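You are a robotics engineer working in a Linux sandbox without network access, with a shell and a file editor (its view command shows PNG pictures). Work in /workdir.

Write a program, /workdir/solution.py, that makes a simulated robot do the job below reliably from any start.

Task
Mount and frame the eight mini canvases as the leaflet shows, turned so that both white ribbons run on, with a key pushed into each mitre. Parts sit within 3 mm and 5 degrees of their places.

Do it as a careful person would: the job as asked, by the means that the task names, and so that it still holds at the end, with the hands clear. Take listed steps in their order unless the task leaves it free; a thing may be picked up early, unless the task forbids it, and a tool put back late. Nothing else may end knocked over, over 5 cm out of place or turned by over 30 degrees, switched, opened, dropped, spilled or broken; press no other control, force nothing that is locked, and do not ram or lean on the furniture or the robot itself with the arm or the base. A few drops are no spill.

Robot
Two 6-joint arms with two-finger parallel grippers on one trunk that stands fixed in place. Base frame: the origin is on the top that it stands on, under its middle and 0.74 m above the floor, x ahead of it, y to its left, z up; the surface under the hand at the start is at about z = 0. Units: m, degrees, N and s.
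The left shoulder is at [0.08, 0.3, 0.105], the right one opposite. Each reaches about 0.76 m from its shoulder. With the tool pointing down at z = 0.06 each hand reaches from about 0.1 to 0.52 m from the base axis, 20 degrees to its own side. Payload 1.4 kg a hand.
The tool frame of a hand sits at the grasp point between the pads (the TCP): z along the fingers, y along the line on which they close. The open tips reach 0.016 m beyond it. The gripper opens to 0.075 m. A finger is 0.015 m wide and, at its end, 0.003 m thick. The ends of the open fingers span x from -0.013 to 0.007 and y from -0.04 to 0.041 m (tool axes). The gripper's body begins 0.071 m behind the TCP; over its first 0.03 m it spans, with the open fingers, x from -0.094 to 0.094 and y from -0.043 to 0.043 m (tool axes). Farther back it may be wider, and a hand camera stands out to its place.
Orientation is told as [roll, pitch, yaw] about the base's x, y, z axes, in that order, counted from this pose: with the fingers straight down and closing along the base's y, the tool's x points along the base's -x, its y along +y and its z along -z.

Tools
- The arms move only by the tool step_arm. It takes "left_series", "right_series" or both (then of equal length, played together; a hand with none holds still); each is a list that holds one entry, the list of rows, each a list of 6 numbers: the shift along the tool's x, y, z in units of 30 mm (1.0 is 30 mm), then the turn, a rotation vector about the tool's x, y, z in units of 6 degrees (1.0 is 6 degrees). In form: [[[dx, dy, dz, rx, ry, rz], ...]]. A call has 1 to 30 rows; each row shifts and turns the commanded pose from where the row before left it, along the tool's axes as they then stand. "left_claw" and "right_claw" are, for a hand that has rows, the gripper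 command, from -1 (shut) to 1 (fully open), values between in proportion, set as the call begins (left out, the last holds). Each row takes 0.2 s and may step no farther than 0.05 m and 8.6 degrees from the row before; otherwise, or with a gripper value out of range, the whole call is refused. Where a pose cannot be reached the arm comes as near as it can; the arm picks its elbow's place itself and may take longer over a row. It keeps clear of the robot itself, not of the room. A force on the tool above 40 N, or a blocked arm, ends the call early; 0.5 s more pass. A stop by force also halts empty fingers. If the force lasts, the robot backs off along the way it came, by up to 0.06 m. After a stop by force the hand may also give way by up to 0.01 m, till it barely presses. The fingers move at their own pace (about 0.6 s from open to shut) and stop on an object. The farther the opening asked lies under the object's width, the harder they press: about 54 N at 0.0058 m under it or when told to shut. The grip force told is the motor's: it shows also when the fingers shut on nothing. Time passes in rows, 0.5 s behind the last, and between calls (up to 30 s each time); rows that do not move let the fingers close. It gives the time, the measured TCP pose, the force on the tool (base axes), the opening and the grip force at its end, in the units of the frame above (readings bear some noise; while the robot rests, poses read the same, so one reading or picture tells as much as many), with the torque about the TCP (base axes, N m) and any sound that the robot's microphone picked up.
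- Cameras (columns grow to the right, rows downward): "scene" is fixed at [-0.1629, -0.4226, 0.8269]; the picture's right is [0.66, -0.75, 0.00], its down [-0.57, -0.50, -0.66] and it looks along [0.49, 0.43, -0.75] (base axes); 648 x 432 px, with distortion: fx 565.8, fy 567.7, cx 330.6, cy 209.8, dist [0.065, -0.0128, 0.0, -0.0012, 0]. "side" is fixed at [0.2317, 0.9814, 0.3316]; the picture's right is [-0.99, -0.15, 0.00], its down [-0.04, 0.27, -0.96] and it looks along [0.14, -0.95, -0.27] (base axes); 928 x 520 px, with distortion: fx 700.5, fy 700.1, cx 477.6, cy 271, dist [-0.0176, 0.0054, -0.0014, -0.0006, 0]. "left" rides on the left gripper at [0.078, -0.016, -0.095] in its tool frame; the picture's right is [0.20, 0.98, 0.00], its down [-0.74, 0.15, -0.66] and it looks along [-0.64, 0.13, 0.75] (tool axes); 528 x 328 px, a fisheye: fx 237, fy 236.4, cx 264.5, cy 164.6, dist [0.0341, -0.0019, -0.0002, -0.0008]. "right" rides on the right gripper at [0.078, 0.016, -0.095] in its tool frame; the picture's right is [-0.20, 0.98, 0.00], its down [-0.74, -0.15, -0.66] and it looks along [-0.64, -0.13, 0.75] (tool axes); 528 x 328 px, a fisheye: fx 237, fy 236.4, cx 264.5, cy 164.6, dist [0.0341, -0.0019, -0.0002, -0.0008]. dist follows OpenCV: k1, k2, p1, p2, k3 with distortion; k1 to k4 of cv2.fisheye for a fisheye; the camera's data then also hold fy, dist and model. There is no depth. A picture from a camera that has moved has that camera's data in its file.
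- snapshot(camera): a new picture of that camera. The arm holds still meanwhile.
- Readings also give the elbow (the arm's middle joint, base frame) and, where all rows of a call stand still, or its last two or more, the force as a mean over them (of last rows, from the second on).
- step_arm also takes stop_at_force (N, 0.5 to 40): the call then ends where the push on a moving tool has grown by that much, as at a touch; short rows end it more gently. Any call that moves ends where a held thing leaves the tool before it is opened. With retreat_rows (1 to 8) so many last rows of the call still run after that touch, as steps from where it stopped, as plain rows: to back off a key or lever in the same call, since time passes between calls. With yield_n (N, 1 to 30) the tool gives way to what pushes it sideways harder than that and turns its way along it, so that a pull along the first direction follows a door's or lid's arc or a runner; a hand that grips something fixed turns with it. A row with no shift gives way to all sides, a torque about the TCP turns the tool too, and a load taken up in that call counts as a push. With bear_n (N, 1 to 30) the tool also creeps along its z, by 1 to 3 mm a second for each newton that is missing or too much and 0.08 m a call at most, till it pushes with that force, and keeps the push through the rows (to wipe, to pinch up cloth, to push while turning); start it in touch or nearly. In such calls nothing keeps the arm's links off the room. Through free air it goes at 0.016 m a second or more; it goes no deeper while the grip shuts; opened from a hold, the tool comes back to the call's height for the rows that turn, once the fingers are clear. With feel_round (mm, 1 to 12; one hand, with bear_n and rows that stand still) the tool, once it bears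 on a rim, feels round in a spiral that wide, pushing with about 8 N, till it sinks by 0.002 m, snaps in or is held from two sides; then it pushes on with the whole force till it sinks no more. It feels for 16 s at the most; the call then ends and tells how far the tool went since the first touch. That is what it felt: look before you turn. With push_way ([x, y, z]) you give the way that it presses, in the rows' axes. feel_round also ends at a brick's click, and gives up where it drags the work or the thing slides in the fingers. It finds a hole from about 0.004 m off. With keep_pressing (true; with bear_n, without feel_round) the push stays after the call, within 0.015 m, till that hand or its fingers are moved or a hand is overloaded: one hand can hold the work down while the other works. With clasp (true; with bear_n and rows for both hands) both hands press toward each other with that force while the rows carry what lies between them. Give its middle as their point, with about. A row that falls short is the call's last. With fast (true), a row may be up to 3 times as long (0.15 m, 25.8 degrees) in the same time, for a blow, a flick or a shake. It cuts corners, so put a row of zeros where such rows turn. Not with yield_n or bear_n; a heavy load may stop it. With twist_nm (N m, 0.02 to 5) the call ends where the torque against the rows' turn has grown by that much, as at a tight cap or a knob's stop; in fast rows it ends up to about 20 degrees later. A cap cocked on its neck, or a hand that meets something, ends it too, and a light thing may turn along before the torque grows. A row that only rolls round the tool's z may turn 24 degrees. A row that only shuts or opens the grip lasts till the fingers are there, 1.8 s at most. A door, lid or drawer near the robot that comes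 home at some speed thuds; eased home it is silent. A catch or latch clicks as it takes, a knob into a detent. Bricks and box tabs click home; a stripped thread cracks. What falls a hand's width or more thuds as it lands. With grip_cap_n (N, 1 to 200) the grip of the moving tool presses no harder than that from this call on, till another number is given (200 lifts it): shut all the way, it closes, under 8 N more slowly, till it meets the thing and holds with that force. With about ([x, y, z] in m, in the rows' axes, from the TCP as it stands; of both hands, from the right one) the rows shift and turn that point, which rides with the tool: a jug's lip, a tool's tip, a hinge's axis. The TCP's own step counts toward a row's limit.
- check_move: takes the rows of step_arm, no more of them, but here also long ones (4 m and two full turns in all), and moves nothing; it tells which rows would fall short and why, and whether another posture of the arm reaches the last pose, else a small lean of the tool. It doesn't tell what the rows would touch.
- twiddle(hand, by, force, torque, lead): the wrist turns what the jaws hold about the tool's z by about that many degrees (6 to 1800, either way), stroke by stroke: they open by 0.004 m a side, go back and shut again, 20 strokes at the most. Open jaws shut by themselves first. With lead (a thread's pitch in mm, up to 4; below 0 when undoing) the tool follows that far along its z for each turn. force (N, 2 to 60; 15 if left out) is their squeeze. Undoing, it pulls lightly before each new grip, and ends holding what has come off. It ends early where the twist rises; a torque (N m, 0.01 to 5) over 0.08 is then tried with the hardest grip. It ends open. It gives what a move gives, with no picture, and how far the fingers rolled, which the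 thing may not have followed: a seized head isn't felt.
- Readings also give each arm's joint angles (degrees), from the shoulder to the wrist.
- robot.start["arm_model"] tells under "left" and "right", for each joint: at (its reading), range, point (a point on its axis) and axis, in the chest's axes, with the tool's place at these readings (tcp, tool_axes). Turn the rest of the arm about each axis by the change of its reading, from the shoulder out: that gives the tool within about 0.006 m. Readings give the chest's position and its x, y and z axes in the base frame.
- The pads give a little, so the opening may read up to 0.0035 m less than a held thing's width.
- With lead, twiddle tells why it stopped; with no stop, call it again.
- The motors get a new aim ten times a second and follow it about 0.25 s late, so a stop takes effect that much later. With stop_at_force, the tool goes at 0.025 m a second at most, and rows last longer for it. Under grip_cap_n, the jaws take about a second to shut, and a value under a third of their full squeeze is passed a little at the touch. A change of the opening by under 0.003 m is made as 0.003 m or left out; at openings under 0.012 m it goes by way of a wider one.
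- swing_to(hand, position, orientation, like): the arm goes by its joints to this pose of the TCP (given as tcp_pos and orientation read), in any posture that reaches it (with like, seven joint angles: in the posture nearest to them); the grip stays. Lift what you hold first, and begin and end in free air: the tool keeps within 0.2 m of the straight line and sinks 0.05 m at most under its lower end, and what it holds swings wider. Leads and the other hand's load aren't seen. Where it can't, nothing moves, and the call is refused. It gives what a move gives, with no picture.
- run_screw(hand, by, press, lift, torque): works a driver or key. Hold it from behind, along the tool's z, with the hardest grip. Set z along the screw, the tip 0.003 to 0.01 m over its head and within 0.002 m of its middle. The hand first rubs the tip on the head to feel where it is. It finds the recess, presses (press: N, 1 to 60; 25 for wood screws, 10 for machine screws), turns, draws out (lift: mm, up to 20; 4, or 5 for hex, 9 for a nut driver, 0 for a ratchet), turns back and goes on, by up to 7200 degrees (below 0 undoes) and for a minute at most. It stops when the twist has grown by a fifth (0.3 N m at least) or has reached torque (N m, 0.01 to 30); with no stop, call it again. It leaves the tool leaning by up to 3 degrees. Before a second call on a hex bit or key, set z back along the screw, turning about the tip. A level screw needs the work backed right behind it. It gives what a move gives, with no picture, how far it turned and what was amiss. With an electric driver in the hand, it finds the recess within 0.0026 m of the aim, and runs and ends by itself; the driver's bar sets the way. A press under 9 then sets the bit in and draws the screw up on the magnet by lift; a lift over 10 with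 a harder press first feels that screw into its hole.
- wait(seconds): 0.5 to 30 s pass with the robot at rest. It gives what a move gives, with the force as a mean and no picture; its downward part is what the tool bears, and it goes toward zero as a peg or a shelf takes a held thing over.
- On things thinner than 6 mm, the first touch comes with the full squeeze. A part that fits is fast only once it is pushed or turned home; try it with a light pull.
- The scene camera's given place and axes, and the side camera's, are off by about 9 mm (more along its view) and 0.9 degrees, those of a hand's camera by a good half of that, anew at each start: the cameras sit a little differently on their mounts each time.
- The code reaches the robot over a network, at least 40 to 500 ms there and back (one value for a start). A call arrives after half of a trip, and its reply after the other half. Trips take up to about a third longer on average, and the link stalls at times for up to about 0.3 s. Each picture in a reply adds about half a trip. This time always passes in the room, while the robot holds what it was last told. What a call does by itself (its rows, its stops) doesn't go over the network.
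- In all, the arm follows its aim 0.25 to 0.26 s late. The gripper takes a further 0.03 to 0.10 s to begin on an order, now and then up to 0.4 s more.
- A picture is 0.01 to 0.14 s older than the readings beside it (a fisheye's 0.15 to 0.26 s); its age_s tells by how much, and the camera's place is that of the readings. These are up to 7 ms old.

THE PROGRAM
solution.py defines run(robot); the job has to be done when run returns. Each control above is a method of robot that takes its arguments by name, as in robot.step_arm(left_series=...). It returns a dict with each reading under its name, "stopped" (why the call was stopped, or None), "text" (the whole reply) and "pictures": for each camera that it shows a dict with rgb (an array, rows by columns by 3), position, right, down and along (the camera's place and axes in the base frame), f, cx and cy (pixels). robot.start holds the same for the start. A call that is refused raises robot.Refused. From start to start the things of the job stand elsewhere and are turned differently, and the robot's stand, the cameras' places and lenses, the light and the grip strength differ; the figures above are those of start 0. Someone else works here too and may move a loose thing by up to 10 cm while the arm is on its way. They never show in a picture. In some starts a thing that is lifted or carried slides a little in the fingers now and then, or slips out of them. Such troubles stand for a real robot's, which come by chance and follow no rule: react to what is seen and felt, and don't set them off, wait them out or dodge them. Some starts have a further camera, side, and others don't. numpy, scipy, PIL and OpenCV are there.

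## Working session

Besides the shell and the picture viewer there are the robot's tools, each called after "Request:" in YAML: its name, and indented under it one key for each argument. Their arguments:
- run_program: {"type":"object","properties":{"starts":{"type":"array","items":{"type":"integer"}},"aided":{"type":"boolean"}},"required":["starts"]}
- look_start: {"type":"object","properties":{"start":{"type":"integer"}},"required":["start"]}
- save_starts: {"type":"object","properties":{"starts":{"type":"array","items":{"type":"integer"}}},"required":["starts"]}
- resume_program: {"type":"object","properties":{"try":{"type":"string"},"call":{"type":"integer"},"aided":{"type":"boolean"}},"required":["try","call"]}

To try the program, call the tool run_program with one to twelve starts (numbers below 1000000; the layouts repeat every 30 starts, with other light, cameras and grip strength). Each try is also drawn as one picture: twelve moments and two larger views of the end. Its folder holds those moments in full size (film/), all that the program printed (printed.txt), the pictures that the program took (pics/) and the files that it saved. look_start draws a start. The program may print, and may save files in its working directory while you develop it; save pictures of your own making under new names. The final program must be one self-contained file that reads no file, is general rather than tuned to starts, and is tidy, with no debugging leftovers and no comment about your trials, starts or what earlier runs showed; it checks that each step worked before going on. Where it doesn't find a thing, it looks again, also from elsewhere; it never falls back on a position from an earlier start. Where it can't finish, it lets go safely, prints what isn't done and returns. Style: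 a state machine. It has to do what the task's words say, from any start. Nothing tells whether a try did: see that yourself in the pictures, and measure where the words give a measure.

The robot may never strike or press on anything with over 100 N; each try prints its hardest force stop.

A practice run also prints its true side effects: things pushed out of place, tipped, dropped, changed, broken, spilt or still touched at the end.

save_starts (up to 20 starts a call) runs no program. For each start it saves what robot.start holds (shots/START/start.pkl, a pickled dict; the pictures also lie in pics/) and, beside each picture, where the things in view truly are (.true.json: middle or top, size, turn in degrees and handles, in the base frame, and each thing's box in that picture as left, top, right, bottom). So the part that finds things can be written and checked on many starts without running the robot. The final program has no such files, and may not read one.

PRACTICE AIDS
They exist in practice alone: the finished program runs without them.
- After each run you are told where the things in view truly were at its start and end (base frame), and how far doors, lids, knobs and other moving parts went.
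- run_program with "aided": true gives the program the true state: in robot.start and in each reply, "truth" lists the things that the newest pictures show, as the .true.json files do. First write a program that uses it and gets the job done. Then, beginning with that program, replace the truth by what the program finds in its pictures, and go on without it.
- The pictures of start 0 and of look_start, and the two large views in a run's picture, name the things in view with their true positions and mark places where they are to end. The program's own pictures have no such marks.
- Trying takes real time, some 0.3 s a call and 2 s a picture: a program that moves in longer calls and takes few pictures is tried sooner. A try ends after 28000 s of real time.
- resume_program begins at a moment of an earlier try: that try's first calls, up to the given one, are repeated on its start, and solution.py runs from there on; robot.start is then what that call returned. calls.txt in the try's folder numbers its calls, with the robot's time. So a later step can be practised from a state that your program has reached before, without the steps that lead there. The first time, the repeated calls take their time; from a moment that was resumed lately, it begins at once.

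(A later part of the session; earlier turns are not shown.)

View /workdir/runs/016_start0/film.png

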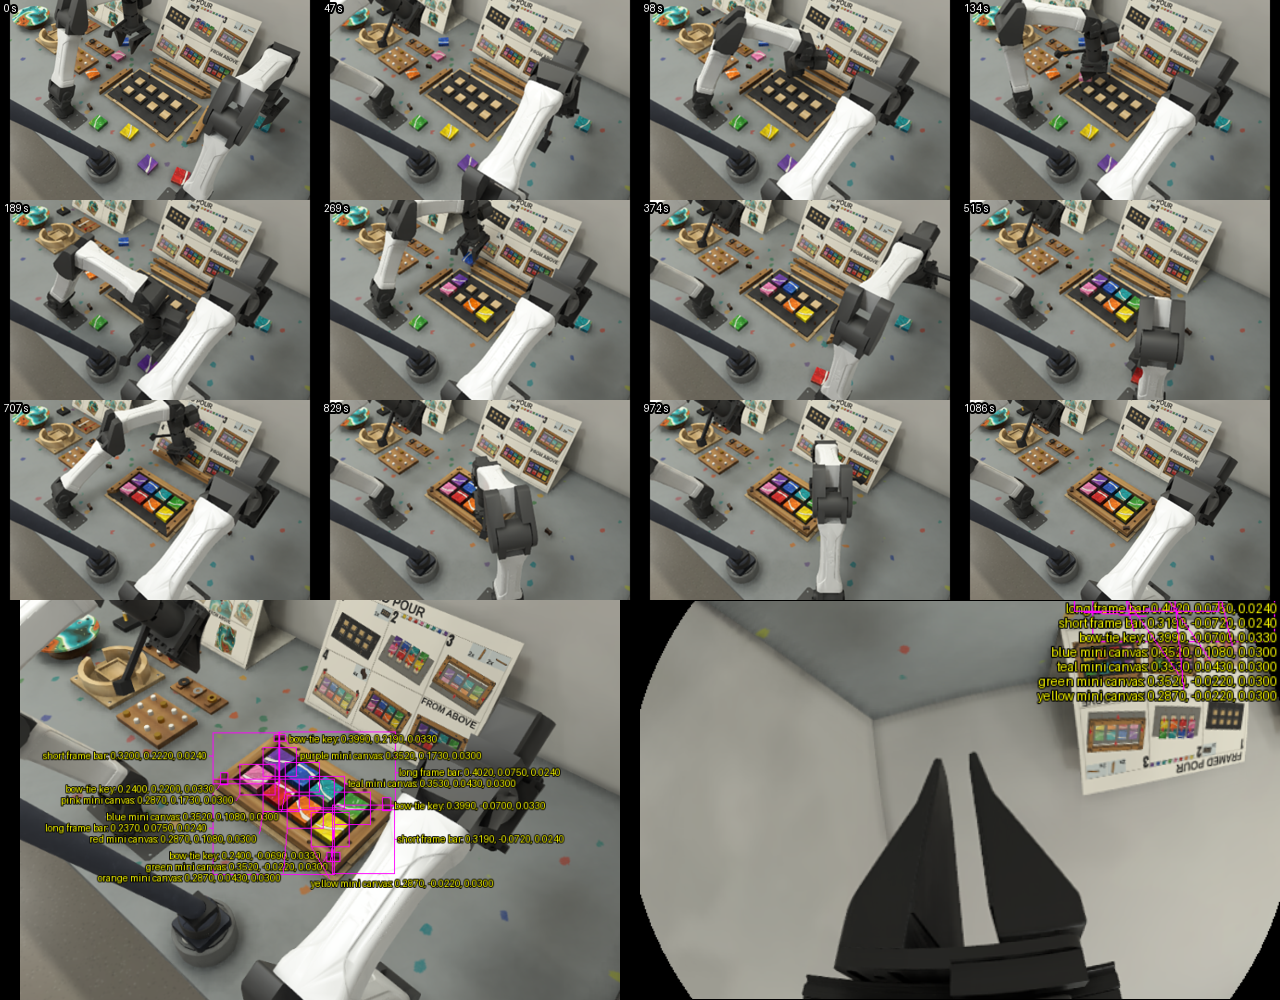

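```bash
cd /workdir; for s in 29 18 5; do echo == $s; grep -v "^\[[0-9]* [0-9]*s\] \(lift\|bring\|grip\|descend\|approach\|aim\|press\|release\) -> \(bring\|aim\|lift\|grip\|descend\|press\|release\|choose\)" runs/016_start$s/out.txt | cut -c1-170 | tail -42; done
```

```text
== 29
[39 116s] search -> search missing purp,long,key,key,key 
[41 120s] search -> search missing purp,long,key,key,key 
[44 129s]    found long bar (0.514 -0.346 0.000 y91 t0) 
[44 129s] search -> search missing purp,key,key,key 
[47 141s] search -> search missing purp,key,key,key 
[49 149s] search -> search missing purp,key,key,key 
[49 149s] choose -> approach red canvas (0.291 -0.627 -0.000 y39 t0) right cost 0.01 pitch 0 seat (0.292 -0.296 0.022 y-89 t0) sb0 
[69 188s] choose -> approach green canvas (0.115 -0.070 0.001 y-72 t0) right cost 0.02 pitch 0 seat (0.359 -0.425 0.022 y-89 t0) sb0 
[92 224s] choose -> approach teal canvas (0.381 -0.543 -0.000 y-119 t0) right cost 0.02 pitch 0 seat (0.358 -0.360 0.022 y-89 t0) sb0 
[94 229s]    found key (0.572 -0.656 0.000 y-128 t0) 
[94 229s]    found purple canvas (0.655 -0.651 0.000 y85 t0) 
[115 257s] choose -> approach orange canvas (0.395 -0.037 0.001 y108 t0) right cost 0.02 pitch 0 seat (0.293 -0.361 0.022 y-89 t0) sb0 
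[118 266s]    found key (0.600 -0.064 0.000 y-96 t0) 
[138 298s] choose -> approach blue canvas (0.475 -0.132 0.000 y16 t0) right cost 0.20 pitch 10 seat (0.357 -0.295 0.022 y-89 t0) sb0 
[157 330s] choose -> approach yellow canvas (0.416 -0.667 0.001 y-44 t0) right cost 0.60 pitch 20 seat (0.294 -0.426 0.022 y-89 t0) sb0 
[180 365s]    found key (0.214 -0.670 0.000 y-56 t0) 
[180 365s] choose -> approach pink canvas (0.487 0.020 0.001 y0 t0) left cost 1.02 pitch 20 STAGE (0.161 -0.006 0.000 y-59 t0) sb0 
[192 391s] bring -> set_down pink canvas (0.161 -0.006 0.040 y-59 t0) left cost 0.81 pitch 21 STAGE (0.161 -0.006 0.000 y-59 t0) sb0 
[196 398s] set_down -> choose  
[196 398s] choose -> approach pink canvas (0.161 -0.007 0.000 y-59 t0) right cost 0.01 pitch 0 seat (0.292 -0.230 0.022 y-89 t0) sb0 
[216 435s]    LOST purple canvas False
[216 435s] choose -> search  
[218 440s] search -> search missing purp 
[220 444s] search -> search missing purp 
[223 458s] search -> search missing purp 
[225 463s]    found purple canvas (0.656 -0.651 -0.000 y85 t0) 
[225 463s] search -> search missing  
[225 463s]    LOST purple canvas False
[225 463s] choose -> search  
[227 466s]    found purple canvas (0.655 -0.650 -0.000 y86 t0) 
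[227 466s] search -> search missing  
[227 466s]    LOST purple canvas False
[227 466s] choose -> search  
[229 470s]    found purple canvas (0.655 -0.651 0.000 y86 t0) 
[229 470s] search -> search missing  
[229 470s]    LOST purple canvas False
[229 470s] choose -> search  
[231 474s] search -> search missing purp 
[233 479s] search -> search missing purp 
[235 484s]    found purple canvas (0.656 -0.651 -0.000 y86 t0) 
[235 484s] search -> search missing  
[235 484s] choose -> None  
== 18
[279 494s] search -> search missing long 
[281 499s] search -> search missing long 
[283 502s] search -> search missing long 
[286 513s] search -> search missing long 
[288 520s] search -> search missing long 
[290 526s]    found long bar (0.519 -0.225 -0.001 y90 t0) 
[290 526s] search -> search missing  
[290 526s] choose -> approach blue canvas (0.665 0.110 -0.001 y-139 t0) left cost 2.87 pitch 48 STAGE (0.154 -0.115 0.000 y94 t0) sb2 
[293 539s]    LOST blue canvas False
[293 539s] approach -> search  
[295 545s]    found blue canvas (0.665 0.109 -0.000 y-139 t0) 
[295 545s] search -> search missing  
[295 545s] choose -> approach blue canvas (0.665 0.109 -0.000 y-139 t0) left cost 2.77 pitch 48 STAGE (0.211 0.052 0.000 y124 t0) sb3 
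[300 557s] descend -> search [-37.67  -5.80 -35.04   0.43  -0.37   0.23] 
[300 557s] choose -> approach blue canvas (0.666 0.109 -0.000 y-139 t0) left cost 2.81 pitch 48 STAGE (0.248 0.075 0.000 y-170 t0) sb4 
[305 566s] descend -> search [-37.97  -3.73 -36.51   0.09  -0.47   0.02] 
[305 566s] choose -> approach blue canvas (0.666 0.109 0.000 y-139 t0) left cost 2.86 pitch 48 STAGE (0.154 -0.115 0.000 y94 t0) sb5 
[307 570s]    LOST blue canvas False
[307 570s] approach -> search  
[309 574s]    found blue canvas (0.666 0.109 -0.000 y-139 t0) 
[309 574s] search -> search missing  
[309 574s] choose -> approach blue canvas (0.666 0.109 -0.000 y-139 t0) left cost 2.89 pitch 43 STAGE (0.139 0.046 0.000 y110 t0) sb6 
[311 578s]    LOST blue canvas False
[311 578s] approach -> search  
[313 582s]    found blue canvas (0.666 0.109 -0.000 y-139 t0) 
[313 582s] search -> search missing  
[313 582s] choose -> approach blue canvas (0.666 0.109 -0.000 y-139 t0) left cost 2.96 pitch 48 STAGE (0.117 -0.128 0.000 y93 t0) sb7 
[315 587s]    LOST blue canvas False
[315 587s] approach -> search  
[318 597s]    found blue canvas (0.665 0.109 -0.001 y-139 t0) 
[318 597s] search -> search missing  
[318 597s] choose -> approach blue canvas (0.665 0.109 -0.001 y-139 t0) left cost 3.89 pitch 48 STAGE (0.154 -0.115 0.000 y94 t0) sb8 
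[321 608s]    LOST blue canvas False
[321 608s] approach -> search  
[323 615s]    found blue canvas (0.665 0.109 -0.000 y-139 t0) 
[323 615s] search -> search missing  
[323 615s] choose -> approach blue canvas (0.665 0.109 -0.000 y-139 t0) left cost 3.73 pitch 48 STAGE (0.154 -0.115 0.000 y94 t0) sb9 
[325 621s]    LOST blue canvas False
[325 621s] approach -> search  
[327 626s]    found blue canvas (0.665 0.109 -0.000 y-139 t0) 
[327 626s] search -> search missing  
[327 626s] choose -> None  
== 5
[365 608s] choose -> approach key (0.295 -0.123 0.000 y-103 t0) right cost 0.01 pitch 0 seat (0.241 -0.179 0.028 y-135 t0) sb0 
[390 644s] choose -> approach key (0.126 -0.135 0.000 y109 t0) right cost 0.02 pitch 0 seat (0.400 -0.180 0.028 y135 t0) sb0 
[406 667s]    MOVED key held [   0.09   -0.01   28.76 -124.91 -125.34    4.86]
[408 669s]    MOVED key held [   1.73    0.07   29.96 -120.78 -121.04   13.00]
[419 686s] choose -> approach key (0.126 -0.347 0.000 y119 t0) right cost 1.70 pitch 20 STAGE (0.188 -0.162 0.000 y-99 t0) sb0 
[421 692s] !! approach Interrupted the arm fell short or lost its load
[421 692s] recover -> search  
[421 692s] choose -> approach key (0.126 -0.347 0.000 y119 t0) right cost 1.78 pitch 20 STAGE (0.091 -0.510 0.000 y100 t0) sb1 
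[425 696s] REFUSED swing_to it found no way there; nothing moved
[425 696s] !! descend Interrupted the arm fell short or lost its load
[425 696s] recover -> search  
[425 696s] choose -> approach key (0.126 -0.347 0.000 y119 t0) right cost 2.19 pitch 32 STAGE (0.192 -0.545 0.000 y-162 t0) sb2 
[429 701s] REFUSED swing_to it found no way there; nothing moved
[429 701s] !! descend Interrupted the arm fell short or lost its load
[430 703s] recover -> search  
[430 703s] choose -> approach key (0.126 -0.347 0.000 y119 t0) right cost 2.59 pitch 20 STAGE (0.091 -0.510 0.000 y100 t0) sb3 
[434 708s] !! descend Interrupted the arm fell short or lost its load
[435 710s] recover -> search  
[435 710s] choose -> approach key (0.126 -0.347 0.000 y119 t0) right cost 2.52 pitch 32 STAGE (0.192 -0.545 0.000 y-162 t0) sb4 
[441 717s] REFUSED swing_to it found no way there; nothing moved
[441 717s] !! descend Interrupted the arm fell short or lost its load
[442 720s] recover -> search  
[442 720s] choose -> approach key (0.126 -0.347 0.000 y119 t0) right cost 2.63 pitch 32 STAGE (0.151 -0.413 0.000 y101 t0) sb5 
[446 724s] REFUSED swing_to it found no way there; nothing moved
[446 724s] !! descend Interrupted the arm fell short or lost its load
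[447 726s] recover -> search  
[447 726s] choose -> approach key (0.126 -0.347 0.000 y119 t0) right cost 2.71 pitch 20 STAGE (0.091 -0.510 0.000 y100 t0) sb6 
[451 731s] !! descend Interrupted the arm fell short or lost its load
[452 733s] recover -> search  
[452 733s] choose -> approach key (0.126 -0.347 0.000 y119 t0) right cost 3.12 pitch 32 STAGE (0.163 -0.123 0.000 y-153 t0) sb7 
[456 738s] REFUSED swing_to it found no way there; nothing moved
[456 738s] !! descend Interrupted the arm fell short or lost its load
[456 738s] recover -> search  
[456 738s] choose -> approach key (0.126 -0.347 0.000 y120 t0) right cost 2.14 pitch 32 STAGE (0.151 -0.413 0.000 y101 t0) sb8 
[460 742s] REFUSED swing_to it found no way there; nothing moved
[460 742s] !! descend Interrupted the arm fell short or lost its load
[461 744s] recover -> search  
[461 744s] choose -> approach key (0.126 -0.347 0.001 y119 t0) right cost 3.00 pitch 42 STAGE (0.112 -0.498 0.000 y33 t0) sb9 
[465 748s] REFUSED swing_to it found no way there; nothing moved
[465 748s] !! descend Interrupted the arm fell short or lost its load
[466 751s] recover -> search  
[466 751s] choose -> None  
```

```bash
cd /workdir && export OMP_NUM_THREADS=1 OPENBLAS_NUM_THREADS=1; grep -n "teal\|LOST" runs/016_start18/out.txt | cut -c1-150 | head -50; echo; awk '/long bar/{f=1} f' runs/016_start13/out.txt | grep -v "found\|search ->" | cut -c1-170 | tail -70; cat dev/states.py dev/over.py dev/shots.py dev/replay.py
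```

```text
7:[15 32s] search -> search missing purp,blue,teal,gree,pink,red ,oran,yell,shor,shor,long,long,key 
9:[17 35s] search -> search missing purp,blue,teal,gree,pink,red ,yell,shor,shor,long,long,key 
12:[20 46s]    found teal canvas (0.509 -0.636 -0.001 y-85 t0) 
78:[161 286s] choose -> approach teal canvas (0.509 -0.635 -0.001 y-85 t0) right cost 1.33 pitch 28 seat (0.355 -0.257 0.022 y-90 t0) sb0 
81:[168 298s] choose -> approach teal canvas (0.509 -0.636 -0.001 y-85 t0) right cost 1.63 pitch 28 STAGE (0.104 -0.550 0.000 y-177 t0) sb1 
100:[213 376s] choose -> approach teal canvas (0.510 -0.636 -0.001 y-85 t0) right cost 1.77 pitch 28 STAGE (0.143 -0.544 0.000 y-89 t0) sb2 
102:[220 390s]    MOVED teal canvas (0.507 -0.638 -0.001 y-83 t0) 
104:[226 399s] choose -> approach teal canvas (0.507 -0.638 -0.001 y-83 t0) right cost 1.60 pitch 36 STAGE (0.170 0.089 0.000 y-21 t0) sb3 
107:[231 409s] choose -> approach teal canvas (0.507 -0.637 -0.001 y-83 t0) right cost 1.69 pitch 28 STAGE (0.104 -0.550 0.000 y-177 t0) sb4 
110:[240 421s] choose -> approach teal canvas (0.506 -0.637 -0.001 y-83 t0) right cost 1.60 pitch 28 STAGE (0.104 -0.550 0.000 y-177 t0) sb5 
113:[245 430s] choose -> approach teal canvas (0.507 -0.637 -0.001 y-83 t0) right cost 1.67 pitch 28 seat (0.355 -0.257 0.022 y-90 t0) sb6 
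116:[250 438s] choose -> approach teal canvas (0.510 -0.637 -0.000 y-86 t0) right cost 1.86 pitch 28 STAGE (0.104 -0.550 0.000 y-177 t0) sb7 
119:[255 448s] choose -> approach teal canvas (0.510 -0.637 -0.000 y-86 t0) right cost 1.64 pitch 36 seat (0.355 -0.257 0.022 y-90 t0) sb8 
122:[260 457s] choose -> approach teal canvas (0.509 -0.637 -0.000 y-86 t0) right cost 1.31 pitch 28 seat (0.355 -0.257 0.022 y-90 t0) sb9 
129:[275 487s]    LOST blue canvas False
141:[293 539s]    LOST blue canvas False
152:[307 570s]    LOST blue canvas False
157:[311 578s]    LOST blue canvas False
162:[315 587s]    LOST blue canvas False
167:[321 608s]    LOST blue canvas False
172:[325 621s]    LOST blue canvas False

[242 419s] choose -> approach purple canvas (0.178 -0.332 -0.000 y-82 t0) right cost 1.03 pitch 20 STAGE (0.166 -0.087 0.000 y90 t0) sb0 
[244 425s] approach -> descend [ -0.84   0.04 -50.84   0.26  -0.07  -0.41] 
[246 428s] descend -> grip [-0.25 -1.21 -0.34  0.15  0.06 -0.04] 
[247 429s] grip -> lift 0.0493 
[249 432s] lift -> bring  
[251 436s] bring -> set_down purple canvas (0.113 -0.475 0.040 y-109 t0) right cost 0.94 pitch 20 STAGE (0.112 -0.475 0.000 y-109 t0) sb0 
[255 442s] set_down -> choose  
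[255 442s] choose -> approach purple canvas (0.112 -0.474 0.000 y-109 t0) right cost 0.04 pitch 0 seat (0.353 -0.026 0.022 y-91 t0) sb0 
[257 447s] approach -> descend [ -0.12   1.19 -50.08  -0.12  -0.34   0.66] 
[259 450s] descend -> grip [ 0.35  0.28 -0.09 -0.30 -0.08 -0.78] 
[260 452s] grip -> lift 0.0492 
[262 455s] lift -> bring  
[264 460s] bring -> aim purple canvas (0.352 -0.024 0.064 y-91 t0) right cost 0.04 pitch 0 seat (0.353 -0.026 0.022 y-91 t0) sb0 
[273 468s] aim -> press [ 0.25 -0.31  4.79  0.24 -0.65  0.57] m0 n2 [-1.7 -0.6  0.2] 
[275 470s] press -> release [-0.19 -0.52  0.52 -0.21 -0.03  0.03] m0 n0 [2.7 1.8 6.6] 
[278 474s] release -> choose [-0.15 -0.79  0.73  0.02 -0.15 -0.06] m0 n0 [-1.1 -0.1 -3.1] 
[278 474s] choose -> search  
[306 541s] choose -> search  
[313 556s] choose -> approach teal canvas (0.465 -0.471 -0.000 y-129 t0) right cost 0.82 pitch 10 seat (0.350 -0.156 0.022 y-91 t0) sb6 
[315 559s] approach -> descend [ -2.08   0.70 -51.51   0.33   0.51  -0.21] 
[319 563s] descend -> grip [-0.23 -0.30 -0.74 -0.02 -0.18  0.28] 
[320 564s] grip -> lift 0.0492 
[322 567s] lift -> bring  
[324 570s] bring -> aim teal canvas (0.349 -0.153 0.062 y-91 t1) right cost 0.04 pitch 10 seat (0.350 -0.156 0.022 y-91 t0) sb6 
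[331 577s] aim -> press [ 0.15 -0.54  5.98 -0.48  0.24  0.47] m0 n1 [-0.7 -0.8  1.5] 
[333 579s] press -> release [-0.38  0.07 -0.21 -0.03  0.46  0.20] m0 n0 [-0.2 -0.5  6.7] 
[336 583s] release -> choose [-0.03 -0.19  0.19  0.13  0.65  0.17] m0 n0 [-0.5  0.6 -3.7] 
[336 583s] choose -> inspect  
[338 587s] inspect -> choose pu0.7/0.6 bl0.8/0.3 te0.5/0.6 gr0.7/0.3 pi0.9/0.5 re0.7/0.5 or0.6/0.5 ye0.5/0.5 
[338 587s] choose -> approach short bar (0.417 -0.352 0.000 y176 t0) right cost 0.02 pitch 0 seat (0.315 -0.270 0.014 y179 t0) sb0 
[340 593s] approach -> descend [ -0.36  -1.00 -52.03   0.51  -0.44  -0.73] 
[342 596s] descend -> grip [ 1.34  0.72 -0.54  0.02  0.19  0.05] 
[343 597s] grip -> lift 0.0252 
[345 599s] lift -> bring  
[347 602s] bring -> aim short bar (0.313 -0.272 0.054 y178 t1) right cost 0.00 pitch 1 seat (0.315 -0.270 0.014 y179 t0) sb0 
[354 608s] aim -> press [ 0.25  0.08 12.02  0.12 -0.87  0.12] m0 n1 [-2.1 -0.1  0.8] 
[356 611s] press -> release [-0.05  0.07 -0.01  0.04  0.23  0.16] m0 n0 [0.1 0.9 6.3] 
[359 614s] release -> choose [-0.05  0.17 -0.21  0.05  0.26  0.04] m0 n0 [ 1.   0.3 -2. ] 
[359 614s] choose -> approach short bar (0.313 0.083 -0.000 y-1 t0) left cost 0.04 pitch 0 seat (0.321 0.025 0.014 y-1 t0) sb0 
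[362 621s] approach -> descend [ -2.61   1.82 -50.21   0.10  -0.10  -0.31] 
[364 624s] descend -> grip [-0.44 -0.18 -0.33 -0.06  0.08 -0.28] 
[365 626s] grip -> lift 0.0252 
[367 628s] lift -> bring  
[369 630s] bring -> aim short bar (0.322 0.025 0.054 y-1 t0) left cost 0.03 pitch 0 seat (0.321 0.025 0.014 y-1 t0) sb0 
[382 642s] aim -> press [-0.64  0.14 11.82  0.32  0.60  0.06] m0 n4 [-1.9  1.7 -1. ] 
[384 644s] press -> release [-0.66  0.06  0.64  0.07  0.25  0.07] m0 n0 [ 1.4 -2.2  4.9] 
[387 648s] release -> choose [-0.79  0.09  0.69  0.06  0.22  0.05] m0 n0 [-0.7  0.9 -2.4] 
[387 648s] choose -> inspect  
[390 655s] inspect -> choose pu0.5/0.5 bl0.8/0.3 te0.6/0.4 gr0.8/0.4 pi0.7/0.2 re0.7/0.4 or0.7/0.4 ye0.5/0.5 sh0.5/0.1 sh0.3/0.2 
[390 655s] choose -> approach long bar (0.458 -0.104 -0.000 y-89 t0) right cost 0.08 pitch 0 seat (0.400 -0.124 0.014 y-91 t0) sb0 
[392 660s] approach -> descend [ -0.04  -0.72 -49.89  -0.07  -0.29   0.46] 
[394 662s] descend -> grip [-0.06 -0.98 -1.27  0.14  0.04 -0.10] 
[395 664s] grip -> lift 0.0255 
[397 666s] lift -> bring  
[399 670s] !! bring Interrupted stopped in row 7 (right hand): the held thing left the tool; the commanded pose is now the measured one
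[399 670s]    LOST long bar True
[399 670s] recover -> search  
[417 716s] choose -> approach long bar (0.513 -0.138 -0.000 y87 t0) right cost 0.42 pitch 10 seat (0.235 -0.121 0.014 y89 t0) sb0 
[419 723s] approach -> descend [  0.61  -0.75 -51.99   0.66  -0.58   0.68] 
[421 726s] descend -> grip [-0.06  0.22 -0.21 -0.17  0.01 -0.30] 
[422 728s] grip -> lift 0.0255 
[424 730s] lift -> bring  
[426 735s] bring -> aim long bar (0.234 -0.123 0.052 y89 t1) right cost 0.03 pitch 10 seat (0.235 -0.121 0.014 y89 t0) sb0 
[439 746s] aim -> press [-0.44  0.32 13.73  0.88  1.33 -0.07] m0 n4 [-0.4 -0.2 -0.5] 
[441 749s] press -> release [-0.52  0.10  0.25 -0.18  0.24 -0.17] m0 n0 [2.1 3.6 4.1] 
[444 753s] release -> choose [-0.40  0.10  0.25 -0.06  0.16 -0.12] m0 n0 [-0.1  0.7 -1.8] 
[444 753s] choose -> search  
[473 835s] choose -> search  
[501 911s] choose -> search  
[535 1015s] choose -> None  
"""states.py rundir... : replays and stores the belief after each observe in rundir/states.pkl"""
from replay import *
import io,contextlib
def states(d):
    g=program(d+'/solution.py'); R=Replay(d); out={}; old=g['Scene'].observe
    def obs(self,arm,picture,bodies,*a,**k):
        r=old(self,arm,picture,bodies,*a,**k)
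        out[R.i]=dict(cam=arm.camera(),tool=arm.tool(),gap=arm.finger_gap(),arm=arm.name,q=arm.q,
            things=[(getattr(b,'kind','board'),getattr(b,'colour',None),b.place(),b in r,b.holder is not None,getattr(b,'seat',None) is not None) for b in self.known()])
        return r
    g['Scene'].observe=obs
    with contextlib.redirect_stdout(io.StringIO()):
        try: g['run'](R)
        except Done: pass
    pickle.dump(out,open(d+'/states.pkl','wb')); return out
if __name__=='__main__':
    for t in sys.argv[1:]: print(t,len(states(rundir(t))))
"""over.py rundir ncols scale x0,y0,x1,y1 call... : model outlines (current src) on the pictures"""
from replay import *
from vis import *
g=load(); d=rundir(sys.argv[1]); L=records(d); S=pickle.load(open(d+'/states.pkl','rb')); crop=[int(v) for v in sys.argv[4].split(',')]; ims=[]
def shape(k,c): return g['board_shape']() if k=='board' else g['canvas_shape'](c) if k=='canvas' else g['key_shape']() if k=='key' else g['bar_shape'](k)
for c in map(int,sys.argv[5:]):
    while c not in S: c+=1
    st=S[c]; pic=g['Picture'](list(dec(L[c][2])['pictures'].values())[0]); pic.pose=st['cam']
    th=[(shape(k,co),T) for k,co,T,*_ in st['things']]; D=[]
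    for i,(sh,T) in enumerate(th):
        o=g['Outline'](pic,sh,T,th[:i]+th[i+1:]+[(g['hand_shape'](round(st['gap'],4)),st['tool'])])
        if len(o.points)>2:
            px=o.place(T)[0]; off,f=o.search(px,1.5); D.append((px,np.where(f,off,9)))
    ims.append(draw(pic.rgb,D,float(sys.argv[3]),crop,text=str(c)))
tile(ims,int(sys.argv[2]),'/workdir/v/a.png')
"""shots.py rundir ncols scale x0,y0,x1,y1 call..."""
from replay import *
from vis import *
L=records(rundir(sys.argv[1])); crop=[int(v) for v in sys.argv[4].split(',')]; ims=[]
for c in map(int,sys.argv[5:]):
    while L[c][0]!='snapshot': c+=1
    p=list(dec(L[c][2])['pictures'].values())[0]
    ims.append(draw(p['rgb'],[],float(sys.argv[3]),crop,text=str(c)))
tile(ims,int(sys.argv[2]),'/workdir/v/a.png')
import pickle,cv2,numpy as np,sys,glob
sys.path.insert(0,'/workdir/dev')
def records(d):
    f=open(d+'/rec.pkl','rb'); L=[]
    while True:
        try: L.append(pickle.load(f))
        except EOFError: return L
def dec(r):
    if isinstance(r,dict) and r.get('pictures'):
        r=dict(r,pictures={k:dict(p,rgb=cv2.imdecode(np.frombuffer(p['rgb'],np.uint8),1)) for k,p in r['pictures'].items()})
    return r
class Done(BaseException): pass
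class Replay:
    replay=True
    class Refused(Exception): pass
    def __init__(s,d,stop=None):
        s.L=records(d); s.start=dec(s.L[0][2]); s.i=0; s.stop=stop
    def __getattr__(s,name):
        def call(**kw):
            s.i+=1
            if s.i>=len(s.L) or (s.stop and s.i>s.stop): raise Done
            n,k,r=s.L[s.i]
            if n!=name: print('DIVERGED at',s.i,n,name); raise Done
            if isinstance(r,str): raise s.Refused(r)
            return dec(r)
        return call
def program(f):
    g={'__name__':'m'}; exec(compile(open(f).read(),f,'exec'),g); return g
def rundir(tag): return sorted(glob.glob(f'/workdir/runs/{tag}'))[-1]
```

```bash
cd /workdir && export OMP_NUM_THREADS=1 OPENBLAS_NUM_THREADS=1; sed -n 78,122p runs/016_start18/out.txt | grep -v "found\|search ->" | cut -c1-130 | head -30; python dev/shots.py 016_start18 3 0.9 0,0,528,328 163 165 167 216 218 220 292 297 299; cp v/a.png v/b.png;  python dev/shots.py 016_start13 3 0.9 0,0,528,328 401 403 405 407 409 411 447 450 455
```

```text
[161 286s] choose -> approach teal canvas (0.509 -0.635 -0.001 y-85 t0) right cost 1.33 pitch 28 seat (0.355 -0.257 0.022 y-90 t0)
[163 292s] approach -> descend [  1.45  -1.69 -52.73   0.28   0.05   0.36] 
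[168 298s] descend -> search [ -4.82   1.19 -49.96   0.02  -0.15  -0.25] 
[168 298s] choose -> approach teal canvas (0.509 -0.636 -0.001 y-85 t0) right cost 1.63 pitch 28 STAGE (0.104 -0.550 0.000 y-177 t
[170 300s] approach -> descend [ -1.28   1.02 -51.14   0.17  -0.24  -0.28] 
[173 306s] descend -> search [-15.38   1.58 -40.76  -0.65   0.41   0.37] 
[173 306s] choose -> approach pink canvas (0.583 0.056 -0.001 y-107 t0) left cost 1.44 pitch 28 STAGE (0.136 -0.135 0.000 y167 t0)
[176 318s] approach -> descend [  0.94  -1.34 -48.89  -0.15   0.41  -0.11] 
[180 322s] descend -> grip [ 0.64 -1.63 -1.16  0.04  0.21  0.19] 
[181 323s] grip -> lift 0.0491 
[183 326s] lift -> bring  
[185 332s] bring -> set_down pink canvas (0.137 -0.136 0.039 y167 t1) left cost 0.84 pitch 28 STAGE (0.136 -0.135 0.000 y167 t0) s
[189 339s] set_down -> choose  
[189 339s] choose -> approach pink canvas (0.136 -0.135 0.000 y167 t0) right cost 0.01 pitch 0 seat (0.290 -0.127 0.022 y-90 t0) s
[192 348s] approach -> descend [ -3.05   0.26 -51.55  -0.10  -0.41   0.15] 
[194 351s] descend -> grip [-0.33  2.68 -0.02 -0.39 -0.08  0.20] 
[195 353s] grip -> lift 0.0491 
[197 355s] lift -> bring  
[199 360s] bring -> aim pink canvas (0.290 -0.123 0.064 y-90 t0) right cost 0.00 pitch 0 seat (0.290 -0.127 0.022 y-90 t0) sb0 
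[208 370s] aim -> press [ 0.06 -0.57  5.32 -0.46 -0.70 -0.68] m0 n2 [-0.9 -1.2 -0.3] 
[210 372s] press -> release [ 0.28 -0.31 -0.04  0.18 -0.25  0.05] m0 n0 [2.4 2.2 3.1] 
[213 376s] release -> choose [ 0.45 -0.30 -0.10  0.26 -0.43 -0.05] m0 n0 [-0.4 -0.1 -2.8] 
[213 376s] choose -> approach teal canvas (0.510 -0.636 -0.001 y-85 t0) right cost 1.77 pitch 28 STAGE (0.143 -0.544 0.000 y-89 t0
[216 386s] approach -> descend [ -1.18  -0.50 -51.33  -0.29   0.04   0.44] 
[220 390s]    MOVED teal canvas (0.507 -0.638 -0.001 y-83 t0) 
[226 399s] descend -> search [-23.09  -0.83 -44.43   0.30  -0.16  -0.11] 
[226 399s] choose -> approach teal canvas (0.507 -0.638 -0.001 y-83 t0) right cost 1.60 pitch 36 STAGE (0.170 0.089 0.000 y-21 t0)
[228 404s] approach -> descend [  2.02  -0.43 -47.91  -0.05   0.46   0.41] 
[231 409s] descend -> search [-31.27  -3.52 -47.60   0.65  -1.17  -0.23] 
[231 409s] choose -> approach teal canvas (0.507 -0.637 -0.001 y-83 t0) right cost 1.69 pitch 28 STAGE (0.104 -0.550 0.000 y-177 t
```

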